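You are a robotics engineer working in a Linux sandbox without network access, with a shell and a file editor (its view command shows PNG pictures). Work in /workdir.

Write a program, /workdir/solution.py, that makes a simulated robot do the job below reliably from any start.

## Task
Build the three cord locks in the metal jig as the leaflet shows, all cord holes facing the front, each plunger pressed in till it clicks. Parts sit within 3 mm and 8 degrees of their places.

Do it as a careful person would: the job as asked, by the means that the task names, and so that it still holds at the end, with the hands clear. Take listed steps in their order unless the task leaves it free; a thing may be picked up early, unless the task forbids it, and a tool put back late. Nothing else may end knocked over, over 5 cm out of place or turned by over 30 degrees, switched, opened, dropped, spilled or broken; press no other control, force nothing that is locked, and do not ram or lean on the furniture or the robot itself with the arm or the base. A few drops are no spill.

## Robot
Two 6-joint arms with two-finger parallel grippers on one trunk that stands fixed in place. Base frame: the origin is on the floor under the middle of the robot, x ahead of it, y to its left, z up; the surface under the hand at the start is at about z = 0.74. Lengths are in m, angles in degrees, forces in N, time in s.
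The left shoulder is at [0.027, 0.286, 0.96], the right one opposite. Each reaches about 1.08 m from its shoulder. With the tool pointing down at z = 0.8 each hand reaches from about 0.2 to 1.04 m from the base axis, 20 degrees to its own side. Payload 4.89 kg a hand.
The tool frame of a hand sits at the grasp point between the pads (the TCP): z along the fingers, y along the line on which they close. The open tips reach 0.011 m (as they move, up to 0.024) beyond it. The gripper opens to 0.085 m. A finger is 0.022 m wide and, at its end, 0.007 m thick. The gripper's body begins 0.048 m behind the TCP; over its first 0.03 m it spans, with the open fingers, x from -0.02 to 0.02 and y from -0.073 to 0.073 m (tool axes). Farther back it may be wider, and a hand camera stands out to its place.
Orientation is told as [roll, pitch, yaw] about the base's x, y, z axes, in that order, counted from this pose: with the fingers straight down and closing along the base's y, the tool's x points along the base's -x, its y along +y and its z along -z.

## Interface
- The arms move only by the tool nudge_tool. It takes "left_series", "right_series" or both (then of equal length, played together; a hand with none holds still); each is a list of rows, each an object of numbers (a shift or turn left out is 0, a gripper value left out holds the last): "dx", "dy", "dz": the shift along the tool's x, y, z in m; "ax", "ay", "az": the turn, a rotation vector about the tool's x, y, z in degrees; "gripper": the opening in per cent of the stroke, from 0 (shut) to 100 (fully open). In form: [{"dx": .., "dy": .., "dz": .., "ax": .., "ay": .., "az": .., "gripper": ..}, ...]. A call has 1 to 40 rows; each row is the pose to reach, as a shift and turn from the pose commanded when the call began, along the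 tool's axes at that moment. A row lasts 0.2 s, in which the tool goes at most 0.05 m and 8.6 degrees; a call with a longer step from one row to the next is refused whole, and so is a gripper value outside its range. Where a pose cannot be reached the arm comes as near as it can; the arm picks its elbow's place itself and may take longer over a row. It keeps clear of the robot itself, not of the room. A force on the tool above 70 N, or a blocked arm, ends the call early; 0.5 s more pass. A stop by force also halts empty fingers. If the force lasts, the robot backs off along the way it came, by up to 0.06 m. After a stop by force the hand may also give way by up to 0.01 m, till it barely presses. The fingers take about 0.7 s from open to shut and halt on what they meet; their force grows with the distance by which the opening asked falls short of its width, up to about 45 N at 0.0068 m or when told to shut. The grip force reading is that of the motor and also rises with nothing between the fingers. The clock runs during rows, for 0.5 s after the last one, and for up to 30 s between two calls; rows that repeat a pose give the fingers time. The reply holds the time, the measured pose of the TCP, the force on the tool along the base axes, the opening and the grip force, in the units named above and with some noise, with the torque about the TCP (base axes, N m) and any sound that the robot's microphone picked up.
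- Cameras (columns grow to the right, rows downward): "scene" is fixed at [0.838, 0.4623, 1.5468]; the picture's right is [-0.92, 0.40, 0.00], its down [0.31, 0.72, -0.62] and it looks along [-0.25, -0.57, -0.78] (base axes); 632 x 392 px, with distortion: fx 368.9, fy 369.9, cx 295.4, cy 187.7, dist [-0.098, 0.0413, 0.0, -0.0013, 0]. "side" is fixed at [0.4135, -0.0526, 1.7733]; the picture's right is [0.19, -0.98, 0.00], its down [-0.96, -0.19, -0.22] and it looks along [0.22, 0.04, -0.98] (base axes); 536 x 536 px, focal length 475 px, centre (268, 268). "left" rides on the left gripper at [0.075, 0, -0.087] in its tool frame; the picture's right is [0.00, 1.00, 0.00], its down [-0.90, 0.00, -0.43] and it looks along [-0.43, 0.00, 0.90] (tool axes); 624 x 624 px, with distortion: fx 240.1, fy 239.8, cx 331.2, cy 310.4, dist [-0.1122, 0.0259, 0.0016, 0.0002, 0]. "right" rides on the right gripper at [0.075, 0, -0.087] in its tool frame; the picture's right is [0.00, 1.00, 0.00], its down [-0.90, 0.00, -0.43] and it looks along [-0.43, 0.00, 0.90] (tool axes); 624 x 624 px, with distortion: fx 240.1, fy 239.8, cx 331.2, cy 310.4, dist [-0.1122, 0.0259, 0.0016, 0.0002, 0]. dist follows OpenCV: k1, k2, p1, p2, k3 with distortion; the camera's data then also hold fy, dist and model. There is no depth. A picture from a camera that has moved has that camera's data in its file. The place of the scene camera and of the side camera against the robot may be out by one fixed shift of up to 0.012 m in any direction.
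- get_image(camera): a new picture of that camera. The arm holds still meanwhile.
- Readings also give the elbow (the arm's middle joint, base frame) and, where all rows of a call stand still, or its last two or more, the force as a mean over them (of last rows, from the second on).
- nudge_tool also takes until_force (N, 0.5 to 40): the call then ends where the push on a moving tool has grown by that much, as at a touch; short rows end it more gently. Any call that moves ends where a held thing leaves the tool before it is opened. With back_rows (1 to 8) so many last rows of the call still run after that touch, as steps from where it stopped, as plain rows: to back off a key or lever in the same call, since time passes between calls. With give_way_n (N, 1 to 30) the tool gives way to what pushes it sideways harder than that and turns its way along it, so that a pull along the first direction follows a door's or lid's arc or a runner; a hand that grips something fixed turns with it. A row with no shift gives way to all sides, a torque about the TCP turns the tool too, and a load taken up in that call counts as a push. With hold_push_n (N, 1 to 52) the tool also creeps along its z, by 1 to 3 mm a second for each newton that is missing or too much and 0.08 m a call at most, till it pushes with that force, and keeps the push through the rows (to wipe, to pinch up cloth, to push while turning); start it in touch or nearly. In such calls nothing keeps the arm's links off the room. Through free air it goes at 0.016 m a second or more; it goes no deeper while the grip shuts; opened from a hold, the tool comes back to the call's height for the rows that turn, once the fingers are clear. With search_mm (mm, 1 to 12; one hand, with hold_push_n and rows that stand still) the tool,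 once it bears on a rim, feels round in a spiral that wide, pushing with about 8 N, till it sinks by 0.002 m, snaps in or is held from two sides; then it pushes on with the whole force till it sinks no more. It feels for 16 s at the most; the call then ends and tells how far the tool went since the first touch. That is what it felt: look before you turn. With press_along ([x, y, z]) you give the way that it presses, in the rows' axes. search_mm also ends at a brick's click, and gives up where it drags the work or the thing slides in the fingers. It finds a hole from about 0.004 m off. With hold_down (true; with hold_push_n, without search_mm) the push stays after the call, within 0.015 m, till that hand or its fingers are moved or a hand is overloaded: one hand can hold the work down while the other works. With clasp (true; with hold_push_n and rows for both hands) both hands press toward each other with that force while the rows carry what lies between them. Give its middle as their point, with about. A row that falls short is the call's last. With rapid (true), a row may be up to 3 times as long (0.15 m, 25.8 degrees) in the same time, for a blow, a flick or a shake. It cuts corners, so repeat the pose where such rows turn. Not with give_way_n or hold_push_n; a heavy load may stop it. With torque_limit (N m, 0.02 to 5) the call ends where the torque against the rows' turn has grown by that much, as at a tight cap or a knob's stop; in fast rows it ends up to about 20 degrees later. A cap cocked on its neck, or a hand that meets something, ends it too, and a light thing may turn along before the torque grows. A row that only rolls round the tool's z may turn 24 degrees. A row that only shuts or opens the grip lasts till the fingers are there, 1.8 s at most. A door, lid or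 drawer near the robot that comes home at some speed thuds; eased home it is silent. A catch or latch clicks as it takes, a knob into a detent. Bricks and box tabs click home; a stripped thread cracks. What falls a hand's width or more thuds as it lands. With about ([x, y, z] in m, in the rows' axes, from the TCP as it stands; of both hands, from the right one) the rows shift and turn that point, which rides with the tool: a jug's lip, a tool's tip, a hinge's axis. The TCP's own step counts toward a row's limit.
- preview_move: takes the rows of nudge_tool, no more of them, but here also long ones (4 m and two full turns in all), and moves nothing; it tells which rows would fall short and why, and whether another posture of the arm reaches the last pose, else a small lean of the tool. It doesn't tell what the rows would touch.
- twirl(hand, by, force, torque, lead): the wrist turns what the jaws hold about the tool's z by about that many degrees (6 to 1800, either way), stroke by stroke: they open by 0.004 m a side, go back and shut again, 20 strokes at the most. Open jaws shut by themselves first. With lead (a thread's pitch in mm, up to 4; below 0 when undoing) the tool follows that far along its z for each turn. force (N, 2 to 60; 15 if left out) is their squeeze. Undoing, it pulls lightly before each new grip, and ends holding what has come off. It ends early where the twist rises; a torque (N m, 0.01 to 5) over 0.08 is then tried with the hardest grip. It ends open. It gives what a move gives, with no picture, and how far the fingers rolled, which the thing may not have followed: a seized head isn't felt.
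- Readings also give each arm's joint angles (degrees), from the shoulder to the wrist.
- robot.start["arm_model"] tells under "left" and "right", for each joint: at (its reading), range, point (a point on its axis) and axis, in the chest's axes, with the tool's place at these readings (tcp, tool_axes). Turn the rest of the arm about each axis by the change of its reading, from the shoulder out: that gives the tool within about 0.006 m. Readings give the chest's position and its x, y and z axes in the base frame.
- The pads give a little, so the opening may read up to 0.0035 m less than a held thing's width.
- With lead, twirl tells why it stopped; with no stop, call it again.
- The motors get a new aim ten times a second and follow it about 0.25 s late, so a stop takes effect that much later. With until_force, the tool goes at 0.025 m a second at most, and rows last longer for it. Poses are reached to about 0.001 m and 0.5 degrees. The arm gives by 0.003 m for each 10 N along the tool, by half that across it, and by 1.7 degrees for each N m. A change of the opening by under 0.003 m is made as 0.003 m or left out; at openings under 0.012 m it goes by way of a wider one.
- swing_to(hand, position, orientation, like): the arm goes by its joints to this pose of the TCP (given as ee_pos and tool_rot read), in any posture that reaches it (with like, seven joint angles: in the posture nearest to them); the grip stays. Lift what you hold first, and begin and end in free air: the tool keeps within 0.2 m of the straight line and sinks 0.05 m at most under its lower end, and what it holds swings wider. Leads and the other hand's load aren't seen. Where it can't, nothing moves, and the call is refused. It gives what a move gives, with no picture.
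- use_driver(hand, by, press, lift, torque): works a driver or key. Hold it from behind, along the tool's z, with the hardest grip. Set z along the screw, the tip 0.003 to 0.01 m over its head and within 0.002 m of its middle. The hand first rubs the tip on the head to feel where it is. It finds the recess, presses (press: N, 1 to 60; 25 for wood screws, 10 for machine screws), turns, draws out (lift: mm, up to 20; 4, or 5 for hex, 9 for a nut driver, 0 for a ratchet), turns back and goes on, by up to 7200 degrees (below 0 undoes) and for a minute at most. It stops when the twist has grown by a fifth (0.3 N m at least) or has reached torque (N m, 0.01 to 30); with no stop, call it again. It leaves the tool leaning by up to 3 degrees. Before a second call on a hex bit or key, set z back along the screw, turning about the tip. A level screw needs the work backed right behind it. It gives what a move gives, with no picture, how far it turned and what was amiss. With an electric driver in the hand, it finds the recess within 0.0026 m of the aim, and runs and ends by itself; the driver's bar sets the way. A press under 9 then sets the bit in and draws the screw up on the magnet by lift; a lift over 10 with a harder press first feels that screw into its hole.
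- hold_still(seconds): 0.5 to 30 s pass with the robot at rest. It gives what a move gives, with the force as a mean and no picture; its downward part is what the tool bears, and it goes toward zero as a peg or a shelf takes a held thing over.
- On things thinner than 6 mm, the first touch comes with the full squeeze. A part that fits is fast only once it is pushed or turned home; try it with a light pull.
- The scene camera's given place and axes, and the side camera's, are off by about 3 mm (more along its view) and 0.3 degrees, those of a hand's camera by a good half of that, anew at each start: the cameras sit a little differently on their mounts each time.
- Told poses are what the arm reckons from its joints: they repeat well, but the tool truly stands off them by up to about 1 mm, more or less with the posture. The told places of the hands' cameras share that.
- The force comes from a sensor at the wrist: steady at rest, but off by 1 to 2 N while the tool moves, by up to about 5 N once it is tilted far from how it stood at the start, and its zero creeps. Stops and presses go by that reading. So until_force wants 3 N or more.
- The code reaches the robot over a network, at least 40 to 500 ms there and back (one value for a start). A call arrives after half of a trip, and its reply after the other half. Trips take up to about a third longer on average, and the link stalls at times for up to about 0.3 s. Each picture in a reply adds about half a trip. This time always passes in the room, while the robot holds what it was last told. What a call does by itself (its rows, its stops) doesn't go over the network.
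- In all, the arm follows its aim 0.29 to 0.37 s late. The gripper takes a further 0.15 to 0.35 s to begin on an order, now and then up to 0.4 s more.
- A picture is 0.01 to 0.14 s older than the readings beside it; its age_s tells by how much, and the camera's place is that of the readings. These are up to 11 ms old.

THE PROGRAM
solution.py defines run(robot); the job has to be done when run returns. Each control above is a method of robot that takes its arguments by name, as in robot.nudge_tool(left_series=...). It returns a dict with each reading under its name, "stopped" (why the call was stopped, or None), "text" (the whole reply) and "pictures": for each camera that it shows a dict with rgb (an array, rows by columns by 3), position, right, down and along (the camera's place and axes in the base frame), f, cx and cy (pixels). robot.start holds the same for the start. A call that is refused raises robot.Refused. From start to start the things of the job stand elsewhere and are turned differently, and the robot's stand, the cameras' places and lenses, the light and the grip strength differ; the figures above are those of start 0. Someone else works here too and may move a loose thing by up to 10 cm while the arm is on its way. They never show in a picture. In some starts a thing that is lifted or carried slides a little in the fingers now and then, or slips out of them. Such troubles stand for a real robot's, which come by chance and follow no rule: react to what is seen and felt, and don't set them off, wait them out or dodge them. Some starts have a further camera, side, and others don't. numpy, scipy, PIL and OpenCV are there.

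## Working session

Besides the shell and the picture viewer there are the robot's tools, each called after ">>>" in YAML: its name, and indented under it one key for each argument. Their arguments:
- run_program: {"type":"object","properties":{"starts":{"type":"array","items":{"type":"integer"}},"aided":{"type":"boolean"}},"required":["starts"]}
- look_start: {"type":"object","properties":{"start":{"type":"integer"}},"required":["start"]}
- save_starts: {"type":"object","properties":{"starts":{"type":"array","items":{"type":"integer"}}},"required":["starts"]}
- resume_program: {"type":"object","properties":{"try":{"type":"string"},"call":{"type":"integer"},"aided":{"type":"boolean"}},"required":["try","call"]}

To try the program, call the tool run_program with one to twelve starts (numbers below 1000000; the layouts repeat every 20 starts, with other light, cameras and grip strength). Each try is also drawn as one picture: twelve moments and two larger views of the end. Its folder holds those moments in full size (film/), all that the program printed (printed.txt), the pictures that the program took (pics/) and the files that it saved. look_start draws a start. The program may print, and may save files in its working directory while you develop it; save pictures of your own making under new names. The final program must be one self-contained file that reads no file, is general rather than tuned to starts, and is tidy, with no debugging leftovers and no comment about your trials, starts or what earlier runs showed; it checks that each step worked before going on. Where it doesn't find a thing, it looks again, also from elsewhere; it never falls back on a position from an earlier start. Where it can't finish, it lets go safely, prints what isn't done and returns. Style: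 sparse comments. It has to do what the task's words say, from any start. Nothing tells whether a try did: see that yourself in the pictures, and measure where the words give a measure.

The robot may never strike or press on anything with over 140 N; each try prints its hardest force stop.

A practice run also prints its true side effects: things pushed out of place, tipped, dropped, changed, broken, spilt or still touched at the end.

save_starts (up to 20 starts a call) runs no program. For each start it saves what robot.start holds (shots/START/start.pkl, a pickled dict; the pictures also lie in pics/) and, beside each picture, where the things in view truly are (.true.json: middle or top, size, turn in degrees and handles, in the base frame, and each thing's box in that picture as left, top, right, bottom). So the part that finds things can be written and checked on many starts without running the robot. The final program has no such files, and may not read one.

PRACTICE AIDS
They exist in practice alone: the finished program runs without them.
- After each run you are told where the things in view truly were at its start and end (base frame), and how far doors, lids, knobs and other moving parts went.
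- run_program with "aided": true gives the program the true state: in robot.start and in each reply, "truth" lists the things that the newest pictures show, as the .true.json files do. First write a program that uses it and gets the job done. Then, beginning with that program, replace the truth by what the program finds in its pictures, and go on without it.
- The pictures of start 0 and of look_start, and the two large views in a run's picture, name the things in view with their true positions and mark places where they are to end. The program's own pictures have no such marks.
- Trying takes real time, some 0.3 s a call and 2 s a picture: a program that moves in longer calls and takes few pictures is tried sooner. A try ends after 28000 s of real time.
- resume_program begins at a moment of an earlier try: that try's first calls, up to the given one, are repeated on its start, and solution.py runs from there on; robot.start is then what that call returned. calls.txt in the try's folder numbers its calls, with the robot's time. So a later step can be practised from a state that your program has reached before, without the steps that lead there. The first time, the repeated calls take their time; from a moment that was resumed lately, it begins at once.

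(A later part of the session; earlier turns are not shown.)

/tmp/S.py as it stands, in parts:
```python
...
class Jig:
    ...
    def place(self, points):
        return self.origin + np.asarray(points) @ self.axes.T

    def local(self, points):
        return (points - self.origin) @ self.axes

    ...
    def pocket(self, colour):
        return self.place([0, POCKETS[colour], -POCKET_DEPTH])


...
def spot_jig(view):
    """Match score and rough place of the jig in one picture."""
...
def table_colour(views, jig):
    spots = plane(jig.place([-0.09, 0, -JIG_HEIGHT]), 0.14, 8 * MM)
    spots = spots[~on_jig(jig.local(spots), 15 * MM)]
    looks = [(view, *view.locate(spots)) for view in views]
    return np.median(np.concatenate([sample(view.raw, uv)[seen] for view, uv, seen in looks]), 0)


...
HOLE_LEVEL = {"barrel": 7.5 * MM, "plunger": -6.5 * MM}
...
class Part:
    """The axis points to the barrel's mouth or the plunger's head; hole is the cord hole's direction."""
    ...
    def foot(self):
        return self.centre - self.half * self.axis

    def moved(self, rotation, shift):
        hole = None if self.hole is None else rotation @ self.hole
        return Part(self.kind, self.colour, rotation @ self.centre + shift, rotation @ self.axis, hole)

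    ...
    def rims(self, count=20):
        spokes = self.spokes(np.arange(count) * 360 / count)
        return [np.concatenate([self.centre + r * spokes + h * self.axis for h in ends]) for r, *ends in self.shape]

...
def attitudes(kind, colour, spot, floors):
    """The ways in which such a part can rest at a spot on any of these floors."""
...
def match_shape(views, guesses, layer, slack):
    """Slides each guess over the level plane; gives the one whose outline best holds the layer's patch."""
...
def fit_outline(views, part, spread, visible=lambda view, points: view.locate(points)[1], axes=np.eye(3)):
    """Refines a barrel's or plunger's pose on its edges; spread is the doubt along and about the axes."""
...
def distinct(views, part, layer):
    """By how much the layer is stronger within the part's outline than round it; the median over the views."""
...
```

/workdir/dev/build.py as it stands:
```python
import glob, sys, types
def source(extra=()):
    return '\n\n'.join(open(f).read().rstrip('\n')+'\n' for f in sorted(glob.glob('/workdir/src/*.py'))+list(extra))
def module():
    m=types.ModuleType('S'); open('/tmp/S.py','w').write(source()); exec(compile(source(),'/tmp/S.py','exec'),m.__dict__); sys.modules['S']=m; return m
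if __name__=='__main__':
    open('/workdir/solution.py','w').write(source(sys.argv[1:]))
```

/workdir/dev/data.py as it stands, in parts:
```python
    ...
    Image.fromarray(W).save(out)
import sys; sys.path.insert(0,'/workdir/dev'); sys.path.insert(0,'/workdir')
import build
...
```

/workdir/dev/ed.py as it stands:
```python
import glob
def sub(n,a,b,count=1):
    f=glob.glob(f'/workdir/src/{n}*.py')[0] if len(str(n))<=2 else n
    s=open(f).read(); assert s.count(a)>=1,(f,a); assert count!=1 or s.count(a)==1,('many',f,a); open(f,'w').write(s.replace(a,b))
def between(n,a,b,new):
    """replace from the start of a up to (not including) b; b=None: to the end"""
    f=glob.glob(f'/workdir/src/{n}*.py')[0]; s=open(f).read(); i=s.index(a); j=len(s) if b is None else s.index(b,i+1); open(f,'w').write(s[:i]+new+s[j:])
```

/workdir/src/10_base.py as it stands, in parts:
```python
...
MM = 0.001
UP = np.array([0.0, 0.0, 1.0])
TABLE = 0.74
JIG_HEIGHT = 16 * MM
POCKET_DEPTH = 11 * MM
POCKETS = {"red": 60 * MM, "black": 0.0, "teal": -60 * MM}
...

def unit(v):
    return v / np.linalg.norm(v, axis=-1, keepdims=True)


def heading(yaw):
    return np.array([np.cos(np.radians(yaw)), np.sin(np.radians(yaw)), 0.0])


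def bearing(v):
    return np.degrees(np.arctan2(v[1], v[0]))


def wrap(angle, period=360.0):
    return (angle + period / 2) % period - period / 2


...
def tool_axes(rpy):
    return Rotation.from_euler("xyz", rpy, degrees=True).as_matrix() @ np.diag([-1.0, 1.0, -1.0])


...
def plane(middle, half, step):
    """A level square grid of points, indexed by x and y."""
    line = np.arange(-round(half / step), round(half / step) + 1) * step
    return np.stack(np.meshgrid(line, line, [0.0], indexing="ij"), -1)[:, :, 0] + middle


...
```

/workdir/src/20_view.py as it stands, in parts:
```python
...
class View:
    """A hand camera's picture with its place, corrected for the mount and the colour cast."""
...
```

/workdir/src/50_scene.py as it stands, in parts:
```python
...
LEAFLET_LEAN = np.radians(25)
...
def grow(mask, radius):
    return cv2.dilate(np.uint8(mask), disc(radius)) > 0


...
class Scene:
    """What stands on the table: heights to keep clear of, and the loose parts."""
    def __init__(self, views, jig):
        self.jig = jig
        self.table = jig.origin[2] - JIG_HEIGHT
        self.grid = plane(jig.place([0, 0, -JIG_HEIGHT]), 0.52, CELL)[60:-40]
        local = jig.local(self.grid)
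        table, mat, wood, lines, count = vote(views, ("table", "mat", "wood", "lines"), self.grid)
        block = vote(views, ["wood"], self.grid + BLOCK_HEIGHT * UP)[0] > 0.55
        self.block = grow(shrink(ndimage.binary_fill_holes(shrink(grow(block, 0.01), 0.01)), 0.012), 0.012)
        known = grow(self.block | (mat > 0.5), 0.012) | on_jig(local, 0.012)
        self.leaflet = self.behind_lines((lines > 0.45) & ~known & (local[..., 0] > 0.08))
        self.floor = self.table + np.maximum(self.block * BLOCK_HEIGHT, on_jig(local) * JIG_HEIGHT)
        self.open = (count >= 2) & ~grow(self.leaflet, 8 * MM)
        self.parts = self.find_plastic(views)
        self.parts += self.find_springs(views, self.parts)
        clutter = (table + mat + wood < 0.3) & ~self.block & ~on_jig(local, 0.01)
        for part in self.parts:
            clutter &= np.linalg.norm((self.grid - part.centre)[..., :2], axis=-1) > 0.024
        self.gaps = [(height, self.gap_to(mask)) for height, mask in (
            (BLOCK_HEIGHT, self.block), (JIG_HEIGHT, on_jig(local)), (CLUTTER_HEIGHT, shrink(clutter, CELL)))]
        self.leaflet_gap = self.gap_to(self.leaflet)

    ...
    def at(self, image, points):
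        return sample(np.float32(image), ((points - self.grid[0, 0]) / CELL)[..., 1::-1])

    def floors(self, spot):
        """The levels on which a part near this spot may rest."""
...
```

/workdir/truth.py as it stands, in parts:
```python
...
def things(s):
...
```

```bash
cd /workdir && python - <<'EOF'
import sys; sys.path.insert(0,'/workdir/dev')
from ed import *
sub(50,"self.open = (count >= 2) & ~grow(self.leaflet, 8 * MM)","self.open = (count >= 2) & ~grow(self.leaflet, 8 * MM) & (abs(local[..., :2]) < [0.34, 0.47]).all(-1)")
sub(10,'''def unit(v):''','''class Trouble(Exception):
    """A step did not work out; the hands are to let go and the table is to be looked over again."""


def unit(v):''')
s=open('/workdir/src/50_scene.py').read()
s+='''
    def room(self, points, radii=0.0, ignore=None):
        """The gap between each ball and the nearest thing on the table."""
        height = points[..., 2] - self.table
        upright = points - np.maximum(height, 0)[..., None] * np.tan(LEAFLET_LEAN) * self.jig.axes[:, 0]
        gap = self.at(self.leaflet_gap, upright) * np.cos(LEAFLET_LEAN)
        for top, gaps in self.gaps:
            gap = np.minimum(gap, np.hypot(self.at(gaps, points), np.maximum(height - top, 0)))
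        for part in self.parts:
            if part is not ignore:
                along = (points - part.centre) @ part.axis
                across = np.linalg.norm(np.cross(points - part.centre, part.axis), axis=-1)
                gap = np.minimum(gap, np.hypot(np.maximum(abs(along) - part.half, 0), np.maximum(across - part.radius, 0)))
        return np.minimum(gap, height + 8 * MM) - radii
'''
open('/workdir/src/50_scene.py','w').write(s)
EOF
cat > src/60_arm.py <<'EOF'
# ---------------------------------------------------------------- the arms

FINGER, STROKE, PAD = 24 * MM, 85 * MM, 11 * MM
YAW_LIMIT = 115.0


class Pose:
    """A hand's place: the point between the shut fingertips, the yaw, and the lean toward the camera's side."""

    def __init__(self, tip, yaw, lean=0.0):
        self.tip, self.yaw, self.lean = np.array(tip, float), float(yaw), float(lean)
        self.axes = tool_axes([0, -lean, yaw])

    def raised(self, by):
        return Pose(self.tip + by * UP, self.yaw, self.lean)

    def steps_to(self, other, length, angle):
        swing = np.hypot(other.yaw - self.yaw, other.lean - self.lean)
        travel = np.linalg.norm(other.tip - self.tip) + FINGER * np.radians(abs(other.lean - self.lean))
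        return int(max(travel / length, swing / angle)) + 1

    def toward(self, other, share):
        return Pose(*(a + share * (b - a) for a, b in zip((self.tip, self.yaw, self.lean), (other.tip, other.yaw, other.lean))))

    def take(self, part):
        return part.moved(self.axes.T, -self.tip @ self.axes)

    def give(self, held):
        return held.moved(self.axes, self.tip)

    def bringing(self, point, target):
        """The same attitude, with this point of the hand at the target."""
        return Pose(target - self.axes @ point, self.yaw, self.lean)


def hand_balls(opening):
    """The gripper and its camera as balls (x, y, z, radius) about the fingertips."""
    gap = opening / MM / 2
    side = [(x, gap + 3.5, z, 4.5) for x in (-7.5, 0, 7.5) for z in (-4, -12, -20)]
    side += [(-5, gap + 11, -32, 10), (5, gap + 11, -32, 10), (0, gap + 17, -47, 15), (0, 50, -72, 23), (0, 50, -95, 23)]
    middle = [(0, 0, -95, 25), (0, 0, -125, 42), (0, 0, -165, 42), (0, 0, -210, 45), (0, 0, -266, 60), (80, 0, -122, 22)]
    return np.array(side + [(x, -y, z, r) for x, y, z, r in side] + middle) * MM


class Arm:
    def __init__(self, robot, side):
        self.robot, self.side, self.sign = robot, side, 1 if side == "left" else -1
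        model = robot.start["arm_model"][side]
        self.base = robot.start["chest position"] + np.array(model["point"][0]) @ robot.start["chest axes"]
        self.mount, self.white, self.jig, self.held = np.zeros(6), None, None, None
        self.read(robot.start)

    def read(self, reply):
        rpy = reply[self.side + "_tool_rot"]
        self.tcp, self.axes = np.array(reply[self.side + "_ee_pos"]), tool_axes(rpy)
        self.pose = Pose(self.tcp + FINGER * self.axes[:, 2], rpy[2], -rpy[1])
        self.pose.axes = self.axes
        self.width = reply[self.side + "_width"]

    def wrist(self, pose):
        """Where the forearm ends."""
        joint = pose.tip - 0.266 * pose.axes[:, 2]
        span = (joint - self.base)[:2]
        outward = heading(bearing(span) + self.sign * np.degrees(np.arcsin(min(1, 0.134 / np.linalg.norm(span)))))
        across = np.cross(UP, outward)
        return joint - 0.1 * unit(np.cross(pose.axes[:, 2], across)) + self.sign * 0.134 * across

    def reaches(self, pose):
        return abs(pose.yaw) <= YAW_LIMIT and 0.25 < np.linalg.norm(self.wrist(pose) - self.base) < 0.808

    def room(self, scene, poses, opening, ignore=None):
        """The least gap that the hand, the wrist and a held part keep in these poses."""
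        balls = hand_balls(opening)
        if self.held:
            balls = np.r_[balls, np.pad(np.concatenate(self.held.rims(6)), ((0, 0), (0, 1)))]
        points = np.array([np.r_[pose.tip + balls[:, :3] @ pose.axes.T, [self.wrist(pose)]] for pose in poses])
        return scene.room(points, np.r_[balls[:, 3], 0.05], ignore).min()

    def play(self, poses, opening=None, **options):
        rows = []
        for pose in poses:
            shift = (pose.tip - FINGER * pose.axes[:, 2] - self.tcp) @ self.axes
            swing = Rotation.from_matrix(self.axes.T @ pose.axes).as_rotvec(degrees=True)
            rows.append(dict(zip(("dx", "dy", "dz", "ax", "ay", "az"), map(float, np.r_[shift, swing]))))
            if opening is not None:
                rows[-1]["gripper"] = float(100 * min(opening / STROKE, 1))
        reply = self.robot.nudge_tool(**{self.side + "_series": rows}, **options)
        self.read(reply)
        if self.held and ("left the tool" in str(reply["stopped"]) or self.width < self.held.radius):
            name, self.held = self.held.name, None
            raise Trouble(f"the {name} slipped out of the fingers")
        return reply

    def follow(self, *goals, opening=None):
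        """Eases through the goals in free air."""
        path, last = [], self.pose
        for goal in goals:
            count = last.steps_to(goal, 0.018 if self.held else 0.028, 5.2)
            shares = np.arange(1, count + 1) / count
            path += [last.toward(goal, s * s * (3 - 2 * s)) for s in shares] + [goal]
            last = goal
        for first in range(0, len(path), 40):
            if self.play(path[first:first + 40], opening)["stopped"]:
                raise Trouble(f"the {self.side} arm was stopped on its way")
        if np.linalg.norm(self.pose.tip - last.tip) > 8 * MM:
            raise Trouble(f"the {self.side} arm fell short")

    def settle(self, goal):
        for _ in range(3):
            if np.linalg.norm((self.pose.tip - goal.tip)[:2]) < 0.4 * MM and self.pose.steps_to(goal, 1.5 * MM, 0.6) == 1:
                return
            self.follow(goal)

    def feel_down(self, goal, force=5.0, step=2 * MM):
        """Goes to the goal till the tool touches; gives the reply."""
        start, count = self.pose, min(self.pose.steps_to(goal, step, 2.0), 39)
        return self.play([start.toward(goal, (k + 1) / count) for k in range(count)] + [goal], until_force=force)

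    def grip(self, opening):
        self.play([self.pose] * 3, opening)

    def picture(self):
        return self.robot.get_image(camera=self.side)["pictures"][self.side]

    def look(self):
        return View(self.picture(), self.mount, self.white, self.jig)
EOF
cat > src/70_job.py <<'EOF'
# ---------------------------------------------------------------- moving parts about

GRIP_DEPTH = {"barrel": 14 * MM, "plunger": 10 * MM, "spring": 7 * MM}
GRIP_OPENING = {"barrel": 0.0, "plunger": 0.0, "spring": 8.5 * MM}
TURN_GRIP = {"barrel": 8 * MM, "plunger": 4.5 * MM, "spring": 3 * MM}
PLAY = 16 * MM


def crowding(room):
    """A cost, in degrees of yaw, for passing close to things."""
    return 40 * max(0.0, 1 - room / (9 * MM)) + 400 * max(0.0, 1 - room / (3 * MM))


def top_grasps(part):
    """Upright hands on the part, each with a cost; best with the cord hole toward the camera."""
    if abs(part.axis[2]) > 0.7:
        tip = part.centre + (part.half - GRIP_DEPTH[part.kind]) * UP
        best = 0.0 if part.hole is None else wrap(bearing(part.hole), 180)
        for yaw in best + np.arange(-210, 211, 6):
            off = 0.0 if part.hole is None else abs(wrap(yaw - best, 180))
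            yield off + 0.1 * abs(yaw), Pose(tip, yaw), 2 * part.radius
    else:
        middle = part.centre + (6 * MM if part.kind == "plunger" else 0) * part.axis
        tip = middle - (part.radius - 2.5 * MM) * UP
        for quarter in range(-3, 4):
            yaw = bearing(part.axis) + 90 * quarter
            if quarter % 2:
                yield 60.0, Pose([*part.centre[:2], tip[2]], yaw), 2 * part.half
            else:
                yield 0.1 * abs(yaw), Pose(tip, yaw), 2 * part.radius


def turning_grasps(part):
    """Leaning hands from which a quarter turn stands a lying part up or lays an inverted one down.

    Each comes with the lean that it ends in. The camera's side may lean down less than the other.
    """
    if abs(part.axis[2]) < 0.7:
        ends = [part.axis, -part.axis] if part.kind == "spring" else [part.axis]
        ways = [(end, unit(UP - end[2] * end), bearing(-end), 90 - np.degrees(np.arcsin(end[2]))) for end in ends]
    else:
        ways = [(-part.axis, heading(yaw + 180), yaw, -90.0) for yaw in range(-180, 180, 15)]
    for end, side, yaw, swing in ways:
        for camera in (1, -1):
            steep = np.radians(50 if camera > 0 else 38)
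            radius = part.radius if swing > 0 else part.shape[0, 0]
            corner = part.centre + (part.half - TURN_GRIP[part.kind]) * end - (radius - 2 * MM) * side
            tip = corner + PAD * (np.cos(steep) * side - np.sin(steep) * end)
            fingers = -np.cos(steep) * end - np.sin(steep) * side
            facing = wrap(yaw if camera > 0 else yaw + 180)
            lean = np.degrees(np.arctan2(fingers @ heading(facing), -fingers[2]))
            yield 0.1 * abs(facing), Pose(tip, facing, lean), 2 * radius, lean - camera * swing


class Hands:
    """Both arms over the table: looking, picking up and putting down."""

    def __init__(self, robot):
        self.arms = [Arm(robot, "left"), Arm(robot, "right")]
        self.arm, self.scene = None, None

    def use(self, arm):
        for other in self.arms:
            if other is not arm and self.arm in (other, None):
                self.park(other)
        self.arm = arm

    def park(self, arm):
        self.travel(Pose([0.45, 0.45 * arm.sign, TABLE + 0.24], 0), STROKE, arm)

    def travel(self, goal, opening=None, arm=None):
        """Goes over to the goal, as low as the things on the way allow."""
        arm = arm or self.arm
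        start, widest = arm.pose, max(arm.width, opening or 0)
        for level in max(start.tip[2], goal.tip[2]) + np.arange(0, 0.2, 0.008):
            over = [pose.raised(level - pose.tip[2]) for pose in (start, goal)]
            count = over[0].steps_to(over[1], 8 * MM, 5.0)
            way = [over[0].toward(over[1], k / count) for k in range(count + 1)]
            if self.scene is None or arm.room(self.scene, way, widest) > 7.5 * MM:
                break
        if level - start.tip[2] > 1 * MM and opening is not None and abs(opening - arm.width) > 3 * MM:
            arm.follow(over[0])
        rises = [over[0]] * int(level - arm.pose.tip[2] > 1 * MM)
        arm.follow(*rises, *[over[1]] * int(level - goal.tip[2] > 1 * MM), goal, opening=opening)

    def set_up(self):
        """Finds the jig and calibrates each hand's camera on it."""
        for arm in self.arms:
            self.use(arm)
            for x, y, yaw in ((0.54, 0.1, 0), (0.62, 0.0, 0), (0.5, 0.22, -15), (0.48, -0.1, 10), (0.62, 0.25, 0)):
                self.travel(Pose([x, y * arm.sign, TABLE + 0.2], yaw * arm.sign, 15), STROKE)
                view = arm.look()
                score, jig = spot_jig(view)
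                if score > 0.55 and self.calibrate(view, jig):
                    break
            else:
                raise Trouble("the jig was not found")

    def calibrate(self, first, jig):
        arm, views = self.arm, [first]
        jig, _, agreement = calibrate(views, jig)
        if agreement < 0.6:
            return False
        for ahead, height, yaw, lean in ((0.0, 0.09, 0, 0), (0.03, 0.05, 65, 0), (0.01, 0.05, 0, 25),
                                         (0.02, 0.05, 0, -12), (0.03, 0.05, -65, 0)):
            yaw = jig.yaw + yaw * arm.sign
            pose = Pose(jig.origin + ahead * heading(yaw) + height * UP, yaw, lean)
            while not arm.reaches(pose):
                pose.tip += 0.01 * unit((arm.base - pose.tip) * [1, 1, 0])
            self.travel(pose)
            views.append(arm.look())
        jig, mount, agreement = calibrate(views, jig)
        if agreement > 0.7:
            arm.jig, arm.mount, arm.white = jig, mount, table_colour(views, jig)
        return agreement > 0.7

    def survey(self, shift=0.0):
        """Looks over the whole work area with both cameras."""
        views = []
        for arm in sorted(self.arms, key=lambda arm: arm is not self.arm):
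            self.use(arm)
            for x, y, lean in ((-0.08, -0.03, 0), (0.07, 0.03, 20), (0.07, 0.17, 20), (0.07, 0.32, 20), (-0.06, 0.33, 0), (-0.08, 0.17, 0)):
                spot = arm.jig.place([x - abs(shift), (y + shift) * arm.sign, 0.125])
                self.travel(Pose(spot, arm.jig.yaw, lean), STROKE)
                views.append(arm.look())
        self.scene = Scene(views, self.arm.jig)

    def vantage(self, spot, yaw, back=0.035):
        """Takes a close picture of a spot from about that side."""
        options = []
        for swing in (0, -15, 15, -30, 30):
            for height in np.arange(0.03, 0.13, 0.01):
                pose = Pose(spot - back * heading(yaw + swing) + height * UP, yaw + swing)
                if self.arm.reaches(pose) and self.arm.room(self.scene, [pose], STROKE) > 12 * MM:
                    options.append((height + abs(swing) * 1.2 * MM, pose))
                    break
        if not options:
            raise Trouble("no clear view")
        self.travel(min(options, key=lambda option: option[0])[1], STROKE)
        return self.arm.look()

    def examine(self, rough, views=None):
        """The part near that place as close pictures show it, or None; the scene is brought up to date."""
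        if views is None:
            views = [self.vantage(rough.centre, yaw) for yaw in sorted((-45, 45), key=lambda y: abs(y - self.arm.pose.yaw))]
        lift = self.arm.jig.origin[2] - self.scene.jig.origin[2]
        part = identify(views, rough, self.scene.floors(rough.centre) + lift)
        self.scene.parts = [p for p in self.scene.parts if p is not rough] + [part] * bool(part)
        return part, views

    def choose(self, part, grasps, least=0.0):
        """The best grasp that the working arm reaches, as pose, opening and the rest; or None."""
        options = []
        for cost, pose, width, *rest in grasps:
            if self.arm.reaches(pose) and self.arm.reaches(pose.raised(0.04)):
                for play, extra in ((PLAY, 0), (PLAY / 2, 12)):
                    room = self.arm.room(self.scene, [pose, pose.raised(0.02)], width + play, part)
                    if room > least:
                        options.append((cost + extra + crowding(room), (pose, width + play, *rest)))
        return min(options, key=lambda option: option[0])[1] if options else None

    def pick(self, part, views, grasps, least=-3 * MM):
        """Takes the part after a last look; gives what else the grasp tells."""
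        arm = self.arm
        grasp = self.choose(part, grasps(part), least)
        if grasp is None:
            raise Trouble(f"the fingers have no room at the {part.name}")
        over = grasp[0].raised(0.03)
        while arm.room(self.scene, [over], STROKE) < 9 * MM and over.tip[2] < TABLE + 0.15:
            over = over.raised(0.005)
        self.travel(over, STROKE)
        seen, _ = self.examine(part, views + [arm.look()])
        if not seen or seen.kind != part.kind or abs(seen.tilt - part.tilt) > 30:
            raise Trouble(f"the {part.name} is no longer as it was")
        alike = [g for g in grasps(seen) if abs(g[1].yaw - over.yaw) < 25 and abs(g[1].lean - over.lean) < 25]
        pose, opening, *rest = self.choose(seen, alike, least - 2 * MM) or (None, None)
        if pose is None:
            raise Trouble(f"the fingers have no room at the {part.name}")
        over = pose.raised(over.tip[2] - pose.tip[2])
        arm.follow(over)
        arm.grip(opening)
        if arm.feel_down(pose, 6.0, 3 * MM)["stopped"]:
            raise Trouble(f"the fingers met something at the {part.name}")
        arm.grip(GRIP_OPENING[part.kind])
        if not opening - PLAY - 4 * MM < arm.width < opening - PLAY / 2 + 3 * MM:
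            raise Trouble(f"the fingers did not close on the {part.name}")
        self.scene.parts.remove(seen)
        arm.held = arm.pose.take(seen)
        arm.held.centre[1] = 0.0
        return rest

    def release(self):
        arm = self.arm
        part, arm.held = arm.pose.give(arm.held), None
        arm.grip(arm.width + 10 * MM)
        arm.follow(arm.pose.raised(0.03))
        self.scene.parts.append(part)
        return part

    def put_down(self, lean, suits=lambda part: True):
        """Sets the held part on a free spot in front of the jig, with the hand at that lean."""
        arm, scene, options = self.arm, self.scene, []
        for spot in plane(arm.jig.place([-0.14, 0, -JIG_HEIGHT]), 0.24, 0.03)[4:-5].reshape(-1, 3):
            free = min(scene.room(spot[None] + 0.06 * UP)[0] + 0.0, 1.0)
            free = min(scene.room(spot + np.array([[0, 0, 0.012], [0, 0, 0.03]]), -0.1).min() - 0.1, 1.0)
            options.append(spot)
EOF
echo
```

```text
(no output)
```

```bash
cd /workdir && python - <<'EOF'
import sys; sys.path.insert(0,'/workdir/dev')
from ed import *
sub(50,"return np.minimum(gap, height + 8 * MM) - radii","return gap - radii")
between(70,'def turning_grasps','class Hands','''def turning_grasps(part):
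    """Leaning hands from which a quarter turn stands a lying part up or lays an inverted one down.

    Each comes with the lean that it ends in. The hand leans less toward its camera than away from it.
    """
    if abs(part.axis[2]) < 0.7:
        ends = [part.axis, -part.axis] if part.kind == "spring" else [part.axis]
        ways = [(end, unit(UP - end[2] * end), bearing(-end), np.degrees(np.arccos(end[2])), part.radius) for end in ends]
    else:
        ways = [(UP, -heading(yaw), yaw, 90.0, part.shape[0, 0]) for yaw in range(-180, 180, 15)]
    for end, side, yaw, swing, radius in ways:
        corner = part.centre + (part.half - TURN_GRIP[part.kind]) * end - (radius - 2 * MM) * side
        for way in (1, -1):
            pose = Pose(corner, wrap(yaw + 90 - 90 * way), way * swing / 2 - 7)
            pose.tip += PAD * np.sign(pose.axes[:, 0] @ side) * pose.axes[:, 0]
            yield 0.1 * abs(pose.yaw), pose, 2 * radius, pose.lean - way * swing


''')
between(70,'    def put_down',None,'''    def put_down(self, lean, suits=lambda part: True):
        """Sets the held part on a free spot in front of the jig, with the hand at that lean."""
        arm, scene = self.arm, self.scene
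        spots = plane(arm.jig.place([-0.16, 0, -JIG_HEIGHT]), 0.24, 0.02)[7:-7].reshape(-1, 3)
        free = scene.room(spots)
        cost = np.linalg.norm(spots - arm.pose.tip, axis=1) - 6 * np.minimum(free, 0.07)
        for spot in spots[np.argsort(cost)[:120]]:
            for yaw in sorted(range(-90, 91, 30), key=lambda yaw: abs(yaw - arm.pose.yaw) + abs(yaw)):
                pose = Pose(spot, yaw, lean).bringing(arm.held.centre, spot)
                pose = pose.raised(spot[2] - np.concatenate(pose.give(arm.held).rims())[:, 2].min())
                if (arm.reaches(pose) and arm.reaches(pose.raised(0.05))
                        and arm.room(scene, [pose], arm.width + PLAY) > 12 * MM and suits(pose.give(arm.held))):
                    arm.follow(arm.pose.raised(0.015))
                    self.travel(pose.raised(0.012))
                    arm.feel_down(pose.raised(-3 * MM), 4.0, 1.5 * MM)
                    return self.release()
        raise Trouble("no free spot on the table")
''')
EOF
mv src/70_job.py src/70_hands.py
cat > src/45_measure.py <<'EOF'
def identify(views, rough, floors):
    """The part of that colour, or the spring, that the views show near a rough one; or None."""
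    if rough.kind == "spring":
        return identify_spring(views, rough, floors)
    guesses = [guess for kind in HOLE_LEVEL for guess in attitudes(kind, rough.colour, rough.centre, floors)]
    part = match_shape(views, guesses, rough.colour, 14 * MM)
    if part is None or distinct(views, part, part.colour) < 0.5:
        return None
    part, _ = fit_outline(views, part, np.r_[4 * MM, 4 * MM, 0.3 * MM, 0.01, 0.01, 0.2])
    return finish(views, part)
EOF
cat > src/80_job.py <<'EOF'
# ---------------------------------------------------------------- the job

BARREL_LENGTH, BORE_DEPTH, SPRING_LENGTH = 33 * MM, 29 * MM, 14 * MM
PLUNGER_TRAVEL = 13 * MM
STEPS = [(kind, colour) for kind in ("barrel", "spring", "plunger") for colour in POCKETS]


class Job(Hands):
    def __init__(self, robot):
        super().__init__(robot)
        self.done = set()
        self.seats = {colour: np.array([0, y, -POCKET_DEPTH]) for colour, y in POCKETS.items()}

    def seat(self, colour):
        """The middle of that barrel's foot in its pocket."""
        return self.arm.jig.place(self.seats[colour])

    def take_arm_for(self, spot):
        self.use(min(self.arms, key=lambda arm: max(np.linalg.norm(arm.base - spot), 0.78) - 0.001 * (arm is self.arm)))

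    def find(self, kind, colour):
        """A loose part of that sort as seen from close by, with the pictures."""
        colour = None if kind == "spring" else colour
        built = [self.seat(c) for k, c in self.done if k == "barrel"]
        loose = [part for part in self.scene.parts if part.colour == colour
                 and all(np.linalg.norm((part.centre - seat)[:2]) > 0.012 for seat in built)]
        for rough in sorted(loose, key=lambda part: part.kind != kind):
            self.take_arm_for(rough.centre)
            part, views = self.examine(rough)
            if part and part.kind == kind:
                return part, views
        raise Trouble(f"no loose {colour or 'steel'} {kind} was found")

    def fetch(self, kind, colour):
        """Ends with the part upright in a hand that reaches its place."""
        for _ in range(6):
            part, views = self.find(kind, colour)
            other = self.arms[self.arm.sign > 0]
            if part.tilt < 40:
                self.pick(part, views, top_grasps)
                if self.arm.reaches(Pose(self.seat(colour) + 0.06 * UP, 0)):
                    return
                self.put_down(0, lambda part: np.linalg.norm(other.base - part.centre) < np.linalg.norm(self.arm.base - part.centre))
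            elif self.choose(part, turning_grasps(part), 4 * MM):
                self.put_down(*self.pick(part, views, turning_grasps, 2 * MM))
            else:
                self.pick(part, views, top_grasps)
                self.put_down(0, lambda part: self.choose(part, turning_grasps(part), 10 * MM))
        raise Trouble(f"the {part.name} could not be stood up")

    def upright_at(self, foot):
        """The pose that stands the held part on that point with its cord hole to the front."""
        held = self.arm.held
        lean = np.degrees(np.arctan2(-held.axis[0], -held.axis[2]))
        off = 0.0 if held.hole is None else wrap(bearing(Pose(foot, 0, lean).axes @ held.hole), 180)
        return Pose(foot, self.arm.jig.yaw - off, lean).bringing(held.foot, foot)

    def line_up(self, foot):
        """Hovers there till the pictures show that the part sits in the fingers as reckoned."""
        arm = self.arm
        arm.follow(arm.pose.raised(0.015))
        self.travel(self.upright_at(foot))
        for _ in range(4):
            arm.held = in_hand(arm.look(), arm.pose, arm.held)
            goal = self.upright_at(foot)
            steady = arm.pose.steps_to(goal, 1.5 * MM, 3.0) == 1
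            arm.settle(goal)
            if steady:
                return
        raise Trouble(f"the {arm.held.name} does not keep still in the fingers")

    def insert(self, mouth, depth):
        """Lowers the held part into an opening till it touches, and feels about if it lands on the rim."""
        arm = self.arm
        self.line_up(mouth + 5 * MM * UP)
        arm.feel_down(self.upright_at(mouth - (depth + 4 * MM) * UP), 5.0, 1.5 * MM)
        if mouth[2] - arm.pose.give(arm.held).foot[2] < depth / 2:
            arm.play([arm.pose] * 2, hold_push_n=8, search_mm=5)
            if mouth[2] - arm.pose.give(arm.held).foot[2] < depth / 2:
                raise Trouble(f"the {arm.held.name} did not go in")

    def press(self, force):
        reply = self.arm.feel_down(self.arm.pose.raised(-0.02), force, 1 * MM)
        return any(sound in str(reply.get("heard")) for sound in ("snap", "click"))

    def install(self, kind, colour):
        self.fetch(kind, colour)
        seat = self.seat(colour)
        if kind == "barrel":
            self.insert(self.arm.jig.pocket(colour) + POCKET_DEPTH * UP, POCKET_DEPTH)
        elif kind == "spring":
            self.insert(seat + BARREL_LENGTH * UP, SPRING_LENGTH - GRIP_DEPTH[kind])
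        else:
            self.insert(seat + BARREL_LENGTH * UP, PLUNGER_TRAVEL)
            if not self.press(20.0):
                raise Trouble(f"the {colour} plunger did not click")
        part = self.release()
        if kind == "spring":
            self.scene.parts.remove(part)
        self.inspect(kind, colour)

    def inspect(self, kind, colour):
        arm, seat = self.arm, self.seat(colour)
        if kind == "spring":
            self.travel(Pose(seat + [0.075, 0, 0.06], 0), STROKE)
            arm.look()
        else:
            for yaw in (0, 35):
                self.vantage(seat + 0.02 * UP, yaw)
        self.done.add((kind, colour))

    def let_go(self):
        arm = self.arm
        arm.follow(arm.pose.raised(0.02))
        if arm.held:
            self.put_down(arm.pose.lean)
        arm.grip(arm.width + 10 * MM)
        arm.follow(arm.pose.raised(0.03))

    def build(self):
        self.set_up()
        self.survey()
        for step in STEPS:
            for attempt in range(3):
                try:
                    self.install(*step)
                    break
                except Trouble as trouble:
                    print(f"{trouble}; looking again")
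                    self.let_go()
                    self.survey()
        self.park(self.arm)


def run(robot):
    Job(robot).build()
EOF
cat > dev/hook.py <<'EOF'
# ======== practice only
import pickle, inspect as _inspect
_N = [0]; _T = [None]
def _where():
    return [f.function for f in _inspect.stack()[2:9] if f.function not in ("<listcomp>", "look", "picture")]
def _picture(self):
    o = self.robot.get_image(camera=self.side)
    p = o["pictures"][self.side]; _T[0] = o.get("truth"); _N[0] += 1
    w = _where()
    d = dict(p); d["rgb"] = cv2.imencode(".png", p["rgb"])[1]
    h = self.held
    d.update(tip=self.pose.tip, axes=self.axes, yaw=self.pose.yaw, lean=self.pose.lean, width=self.width, side=self.side, truth=_T[0], where=w, mount=self.mount, white=self.white,
             jig=self.jig and (self.jig.origin, self.jig.yaw), held=h and (h.kind, h.colour, h.centre, h.axis, h.hole), step=_STEP[0], rough=_ROUGH[0])
    pickle.dump(d, open("p%03d.pkl" % _N[0], "wb"))
    return p
Arm.picture = _picture
_STEP = [None]; _ROUGH = [None]
def _wrap(cls, name, before):
    f = getattr(cls, name)
    def g(self, *a, **k):
        before(self, *a, **k); return f(self, *a, **k)
    g.__name__ = name; setattr(cls, name, g)
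_wrap(Job, "install", lambda s, *a: _STEP.__setitem__(0, a))
_wrap(Hands, "examine", lambda s, r, *a: _ROUGH.__setitem__(0, (r.kind, r.colour, r.centre, r.axis)))
_LOG = open("log.txt", "w")
_play = Arm.play
def _play2(self, poses, opening=None, **o):
    w = _where(); held = self.held and self.held.name
    r = self.robot.nudge_tool
    try:
        return _play(self, poses, opening, **o)
    finally:
        g = poses[-1]; R = _LAST[0]
        _LOG.write("%6.1f p%d %s %s rows%d held=%s tip %s yaw %.1f lean %.1f err %s w %.1f F %s %s %s %s\n" % (R["t"], _N[0], self.side[0], "<".join(x for x in w[:4] if x not in ("g", "_play2")), len(poses), held, np.round(self.pose.tip * 1e3, 1), self.pose.yaw, self.pose.lean,
            np.round((self.pose.tip - g.tip) * 1e3, 1), self.width * 1e3, np.round(R[self.side + "_force"], 1), o or "", (R["stopped"] or "")[:150], R.get("heard") or "")); _LOG.flush()
Arm.play = _play2
_LAST = [None]
_read = Arm.read
def _read2(self, reply):
    _LAST[0] = reply; _read(self, reply)
Arm.read = _read2
EOF
cat > dev/stub.py <<'EOF'
def _true(kind, colour, near, reach=0.02):
    c = [t for t in _T[0] if "cord lock " + kind in t["name"] and (colour or "") in t["name"] and np.linalg.norm(np.array(t["centre"]) - near) < reach]
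    return min(c, key=lambda t: np.linalg.norm(np.array(t["centre"]) - near)) if c else None
def finish(views, part):
    t = _true(part.kind, part.colour, part.centre)
    if t is None: print("no truth", part.name, part.centre); return part
    if part.kind == "barrel" and t["tilt"] > 135: part.axis = -UP
    if part.kind == "barrel" and 45 < t["tilt"] < 135 and part.axis @ heading(t["yaw"] - 90) < 0: part.axis = -part.axis
    if t["tilt"] < 20: part.hole = heading(t["yaw"] + 90); part.axis = UP.copy()
    return part
def identify_spring(views, rough, floors):
    t = _true("spring", None, rough.centre)
    if t is None: return None
    return Part("spring", None, t["centre"], UP if not 45 < t["tilt"] < 135 else heading(t["yaw"] + 90))
def in_hand(view, pose, held):
    t = _true(held.kind, held.colour, pose.give(held).centre)
    if t is None: raise Trouble("not in hand")
    c = (np.array(t["centre"]) - pose.tip) @ pose.axes
    new = Part(held.kind, held.colour, held.centre, held.axis, None if held.hole is None else heading(t["yaw"] + 90) @ pose.axes)
    d = (c - held.centre) * 1e3; dy = 0 if held.hole is None else wrap(bearing(new.hole) - bearing(held.hole), 180)
    _LOG.write("INHAND %s %s tilt %s turn %.1f\n" % (held.name, np.round(d, 1), t["tilt"], dy))
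    if np.linalg.norm(d) > 2 or abs(dy) > 3 or 2 < t["tilt"] < 178:
        print("slid", held.name, np.round(d, 1), t["tilt"], round(dy)); new.centre = c * [1, 0, 1]
    return new
EOF
python dev/build.py dev/hook.py dev/stub.py && python -c "import solution"
```

```text
(no output)
```

>>> run_program:
  starts: [40,42]
  aided: true

```text
start 40: the program ran to its end; ended at 561 s after 247 calls; force stops 0; side effects: none; picture: runs/009_start40/film.png
truly, at the start (base frame, m): red cord lock barrel middle [0.778, 0.236, 0.756], turned 4.0 degrees; cord lock spring middle [0.608, -0.072, 0.747], turned 43.0 degrees; black cord lock barrel middle [0.827, -0.121, 0.756], turned -96.0 degrees; cord lock spring middle [0.757, -0.147, 0.747], turned -4.0 degrees; teal cord lock barrel middle [0.555, -0.122, 0.756], turned 24.0 degrees; cord lock spring middle [0.547, 0.039, 0.747], turned -76.0 degrees; red cord lock plunger middle [0.787, -0.343, 0.763], turned -84.0 degrees; black cord lock plunger middle [0.668, -0.355, 0.763], turned -84.0 degrees; teal cord lock plunger middle [0.727, -0.349, 0.763], turned -84.0 degrees; brass bag foot middle [0.66, -0.44, 0.754], turned -90.0 degrees; brass bag foot middle [0.66, -0.5, 0.754], turned -90.0 degrees; brass bag foot middle [0.73, -0.44, 0.754], turned -90.0 degrees; brass bag foot middle [0.73, -0.5, 0.754], turned -90.0 degrees; spring block middle [0.724, -0.321, 0.746], turned -84.0 degrees; red bottom panel middle [0.76, -0.67, 0.755], turned -90.0 degrees; barrel block middle [0.72, 0.105, 0.746], turned -90.0 degrees
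truly, at the end (base frame, m): red cord lock barrel middle [0.696, -0.021, 0.761], turned 90.0 degrees; cord lock spring middle [0.696, -0.141, 0.756], turned 48.0 degrees; black cord lock barrel middle [0.696, -0.081, 0.761], turned -90.0 degrees; cord lock spring middle [0.696, -0.081, 0.756], turned -13.0 degrees; teal cord lock barrel middle [0.696, -0.141, 0.761], turned 91.0 degrees; cord lock spring middle [0.696, -0.021, 0.756], turned -75.0 degrees; red cord lock plunger middle [0.696, -0.021, 0.778], turned -90.0 degrees; black cord lock plunger middle [0.696, -0.081, 0.778], turned -90.0 degrees; teal cord lock plunger middle [0.696, -0.141, 0.778], turned -89.0 degrees; brass bag foot middle [0.66, -0.44, 0.754], turned -90.0 degrees; brass bag foot middle [0.66, -0.5, 0.754], turned -90.0 degrees; brass bag foot middle [0.73, -0.44, 0.754], turned -90.0 degrees; brass bag foot middle [0.73, -0.5, 0.754], turned -90.0 degrees; spring block middle [0.724, -0.321, 0.746], turned -84.0 degrees
slid teal plunger [-0.8 -0.6 -0.4] 0 16

start 42: the program ran to its end; ended at 512 s after 262 calls; force stops 0; side effects: none; picture: runs/009_start42/film.png
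truly, at the start (base frame, m): red cord lock barrel middle [0.729, 0.079, 0.756], turned 120.0 degrees; cord lock spring middle [0.77, -0.088, 0.747], turned -65.0 degrees; black cord lock barrel middle [0.693, 0.17, 0.756], turned -147.0 degrees; cord lock spring middle [0.74, -0.014, 0.747], turned 1.0 degrees; teal cord lock barrel middle [0.717, 0.348, 0.756], turned -20.0 degrees; cord lock spring middle [0.478, -0.196, 0.747], turned -57.0 degrees; red cord lock plunger middle [0.861, -0.117, 0.749], turned -18.0 degrees; black cord lock plunger middle [0.563, -0.156, 0.763], turned -87.0 degrees; teal cord lock plunger middle [0.623, -0.152, 0.763], turned -87.0 degrees; barrel block middle [0.67, 0.255, 0.746], turned -90.0 degrees; spring block middle [0.621, -0.124, 0.746], turned -87.0 degrees; brass bag foot middle [0.61, -0.29, 0.754], turned -90.0 degrees; brass bag foot middle [0.68, -0.29, 0.754], turned -90.0 degrees; brass bag foot middle [0.61, -0.35, 0.754], turned -90.0 degrees; brass bag foot middle [0.68, -0.35, 0.754], turned -90.0 degrees; leaflet middle [0.928, 0.154, 0.873], turned -101.0 degrees
truly, at the end (base frame, m): red cord lock barrel middle [0.645, 0.13, 0.761], turned 89.0 degrees; cord lock spring middle [0.646, 0.01, 0.756], turned -56.0 degrees; black cord lock barrel middle [0.646, 0.07, 0.761], turned -91.0 degrees; cord lock spring middle [0.646, 0.13, 0.756], turned -4.0 degrees; teal cord lock barrel middle [0.646, 0.01, 0.761], turned -90.0 degrees; cord lock spring middle [0.646, 0.07, 0.756], turned -38.0 degrees; red cord lock plunger middle [0.645, 0.13, 0.778], turned -90.0 degrees; black cord lock plunger middle [0.646, 0.07, 0.778], turned -90.0 degrees; teal cord lock plunger middle [0.646, 0.01, 0.778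], turned -90.0 degrees; brass bag foot middle [0.61, -0.35, 0.754], turned -90.0 degrees; brass bag foot middle [0.61, -0.29, 0.754], turned -90.0 degrees; brass bag foot middle [0.68, -0.35, 0.754], turned -90.0 degrees; red bottom panel middle [0.71, -0.52, 0.755], turned -90.0 degrees; brass bag foot middle [0.68, -0.29, 0.754], turned -90.0 degrees; barrel block middle [0.67, 0.255, 0.746], turned -90.0 degrees; panel rest middle [0.755, -0.52, 0.747], turned -90.0 degrees
```

```bash
cd /workdir && du -sh runs/009_start42 && df -h . | tail -1 && grep -E "feel_down|INHAND|settle" runs/009_start42/log.txt | sed -e 's/the force on the tool changed.*asked/FORCE/' -e 's/play<//; s/feel_down<//; s/follow<//; s/held=//; s/until_force//' | cut -c1-210 | tail -32
```

```text
75M	runs/009_start42
/dev/vda        252G  2.4G   79G   3% /
 255.5 p46 r settle<line_up<insert rows2 spring tip [645.1 129.7 789.5] yaw -0.2 lean 0.1 err [-0.6 -0.1 -0.1] w 11.9 F [ 0.6  0.1 -0.1]   
 256.7 p46 r settle<line_up<insert rows2 spring tip [646.1 130.6 789.4] yaw -0.2 lean 0.1 err [ 0.4  0.8 -0.2] w 11.9 F [0.8 0.1 0.3]   
 257.9 p46 r settle<line_up<insert rows2 spring tip [645.6 129.6 789.6] yaw -0.2 lean 0.2 err [-0.2 -0.2  0. ] w 11.9 F [1.  0.4 0.5]   
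 260.8 p46 r insert<install rows12 spring tip [645.8 129.9 778.1] yaw -0.2 lean 0.1 err [0.1 0.1 4.5] w 11.9 F [0.4 0.1 1.2] {'': 5.0} stopped in row 12 (right hand): FORCE; the commanded pose now lies on the r
 284.9 p50 r pick<fetch<install rows12 None tip [ 478.1 -196.1  747.7] yaw -0.2 lean 0.1 err [ 0.1 -0.1  0.7] w 27.7 F [ 0.5 -0.5  1.1] {'': 6.0}  
INHAND spring [-0.6 -0.2 -1. ] tilt 0 turn 0.0
 295.4 p51 r settle<line_up<insert rows2 spring tip [645.2  69.4 790.9] yaw -0.2 lean -0.1 err [-0.3 -0.4  0.4] w 11.9 F [-0.1  0.3  0.2]   
 296.5 p51 r settle<line_up<insert rows2 spring tip [646.   70.2 790.8] yaw -0.2 lean 0.2 err [0.5 0.5 0.3] w 11.9 F [ 0.5 -0.2  0.8]   
 297.7 p51 r settle<line_up<insert rows2 spring tip [645.3  69.3 790.6] yaw -0.2 lean 0.2 err [-0.2 -0.4  0.1] w 11.9 F [0.6 0.5 0.4]   
 300.7 p51 r insert<install rows12 spring tip [645.2  69.9 778.2] yaw -0.2 lean 0.2 err [-0.3  0.2  3.7] w 11.9 F [ 0.2 -0.3  1.5] {'': 5.0} stopped in row 12 (right hand): FORCE; the commanded pose now lies on
 323.8 p55 r pick<fetch<install rows12 None tip [769.  -87.6 747.2] yaw 0.0 lean 0.1 err [-1.   0.4  0.2] w 27.7 F [0.9 0.1 0.8] {'': 6.0}  
INHAND spring [-0.1 -0.3 -0.4] tilt 0 turn 0.0
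 332.1 p56 r settle<line_up<insert rows2 spring tip [644.6   9.1 790.2] yaw 0.0 lean 0.2 err [ 0.1 -0.7  0.1] w 11.9 F [0.4 0.1 0.6]   
 333.2 p56 r settle<line_up<insert rows2 spring tip [643.7  10.  790. ] yaw 0.0 lean 0.2 err [-0.8  0.2 -0.1] w 11.9 F [0.8 0.  0.8]   
 334.4 p56 r settle<line_up<insert rows2 spring tip [645.2  10.1 790.1] yaw -0.5 lean 0.2 err [0.7 0.3 0. ] w 11.9 F [0.1 0.2 0.5]   
 337.3 p56 r insert<install rows12 spring tip [644.5   9.8 778.1] yaw 0.0 lean -0.2 err [0.1 0.  4. ] w 11.9 F [0.5 0.  1.4] {'': 5.0} stopped in row 12 (right hand): FORCE; the commanded pose now lies on the r
 359.3 p60 r pick<fetch<install rows11 None tip [ 859.2 -117.9  748.5] yaw 37.0 lean 33.0 err [-0.3  0.5  0.2] w 35.3 F [-1.1  0.7  0.1] {'': 6.0}  
 371.9 p60 r put_down<fetch<install rows12 red plunger tip [525.1  10.8 757.1] yaw -0.1 lean -46.9 err [-0.2  0.7  2.8] w 19.1 F [ 1.3 -2.4  1.6] {'': 4.0} stopped in row 12 (right hand): FORCE; the commanded p
 393.7 p63 r pick<fetch<install rows12 None tip [526.   10.5 759.5] yaw 78.1 lean 0.1 err [0.  0.  0.1] w 35.6 F [-0.1  0.4  0.5] {'': 6.0}  
INHAND red plunger [-0.  -0.2 -1. ] tilt 0 turn 1.0
 403.6 p64 r settle<line_up<insert rows2 red plunger tip [645.5 130.  803.5] yaw 0.6 lean -0.2 err [0.1 0.3 0.5] w 19.5 F [ 0.5 -0.8 -0.5]   
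 407.6 p64 r insert<install rows17 red plunger tip [645.9 129.5 784.2] yaw 1.0 lean -0.0 err [ 0.4 -0.2  3.2] w 19.5 F [0.2 0.1 1.4] {'': 5.0} stopped in row 17 (right hand): FORCE; the commanded pose now lies 
 412.4 p64 r press<install rows22 red plunger tip [646.7 129.6 777.9] yaw 1.0 lean 0.5 err [ 0.8  0.1 13.7] w 19.5 F [-0.1  0.8  2.4] {'': 20.0} stopped in row 21 (right hand): FORCE; the commanded pose now lie
 439.0 p69 r pick<fetch<install rows11 None tip [ 562.4 -156.   767.4] yaw 3.0 lean -0.1 err [-0.1 -0.1  0.2] w 35.6 F [-0.2 -0.5  0.7] {'': 6.0}  
INHAND black plunger [-0.6  0.3 -0.3] tilt 2 turn 0.2
 450.9 p70 r insert<install rows17 black plunger tip [646.   69.6 784.2] yaw -0.3 lean -0.0 err [ 0.6 -0.1  3. ] w 19.5 F [0.7 0.  1.5] {'': 5.0} stopped in row 17 (right hand): FORCE; the commanded pose now li
 455.5 p70 r press<install rows22 black plunger tip [646.6  69.7 777.8] yaw -0.3 lean 0.4 err [ 0.6  0.1 13.6] w 19.5 F [ 0.3 -0.3  1. ] {'': 20.0} stopped in row 20 (right hand): FORCE; the commanded pose now 
 482.0 p75 r pick<fetch<install rows12 None tip [ 622.7 -153.   767. ] yaw 3.2 lean 0.1 err [ 0.3 -0.3 -0.4] w 35.3 F [0.2 0.1 0. ] {'': 6.0}  
INHAND teal plunger [-0.2 -0.4 -0.5] tilt 1 turn 0.1
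 490.3 p76 r settle<line_up<insert rows2 teal plunger tip [645.4  10.  802. ] yaw -0.1 lean 0.3 err [ 0.   0.3 -0.5] w 19.5 F [0.  0.1 0. ]   
 494.3 p76 r insert<install rows16 teal plunger tip [645.4  10.3 783.5] yaw -0.1 lean -0.4 err [0.  0.5 3. ] w 19.5 F [-0.1  0.1  1.9] {'': 5.0} stopped in row 16 (right hand): FORCE; the commanded pose now lie
 498.8 p76 r press<install rows22 teal plunger tip [647.3  10.8 777.6] yaw -0.1 lean -0.0 err [ 1.9  0.5 14.1] w 19.5 F [-0.3  0.1  1.2] {'': 20.0} stopped in row 19 (right hand): FORCE; the commanded pose now 
```

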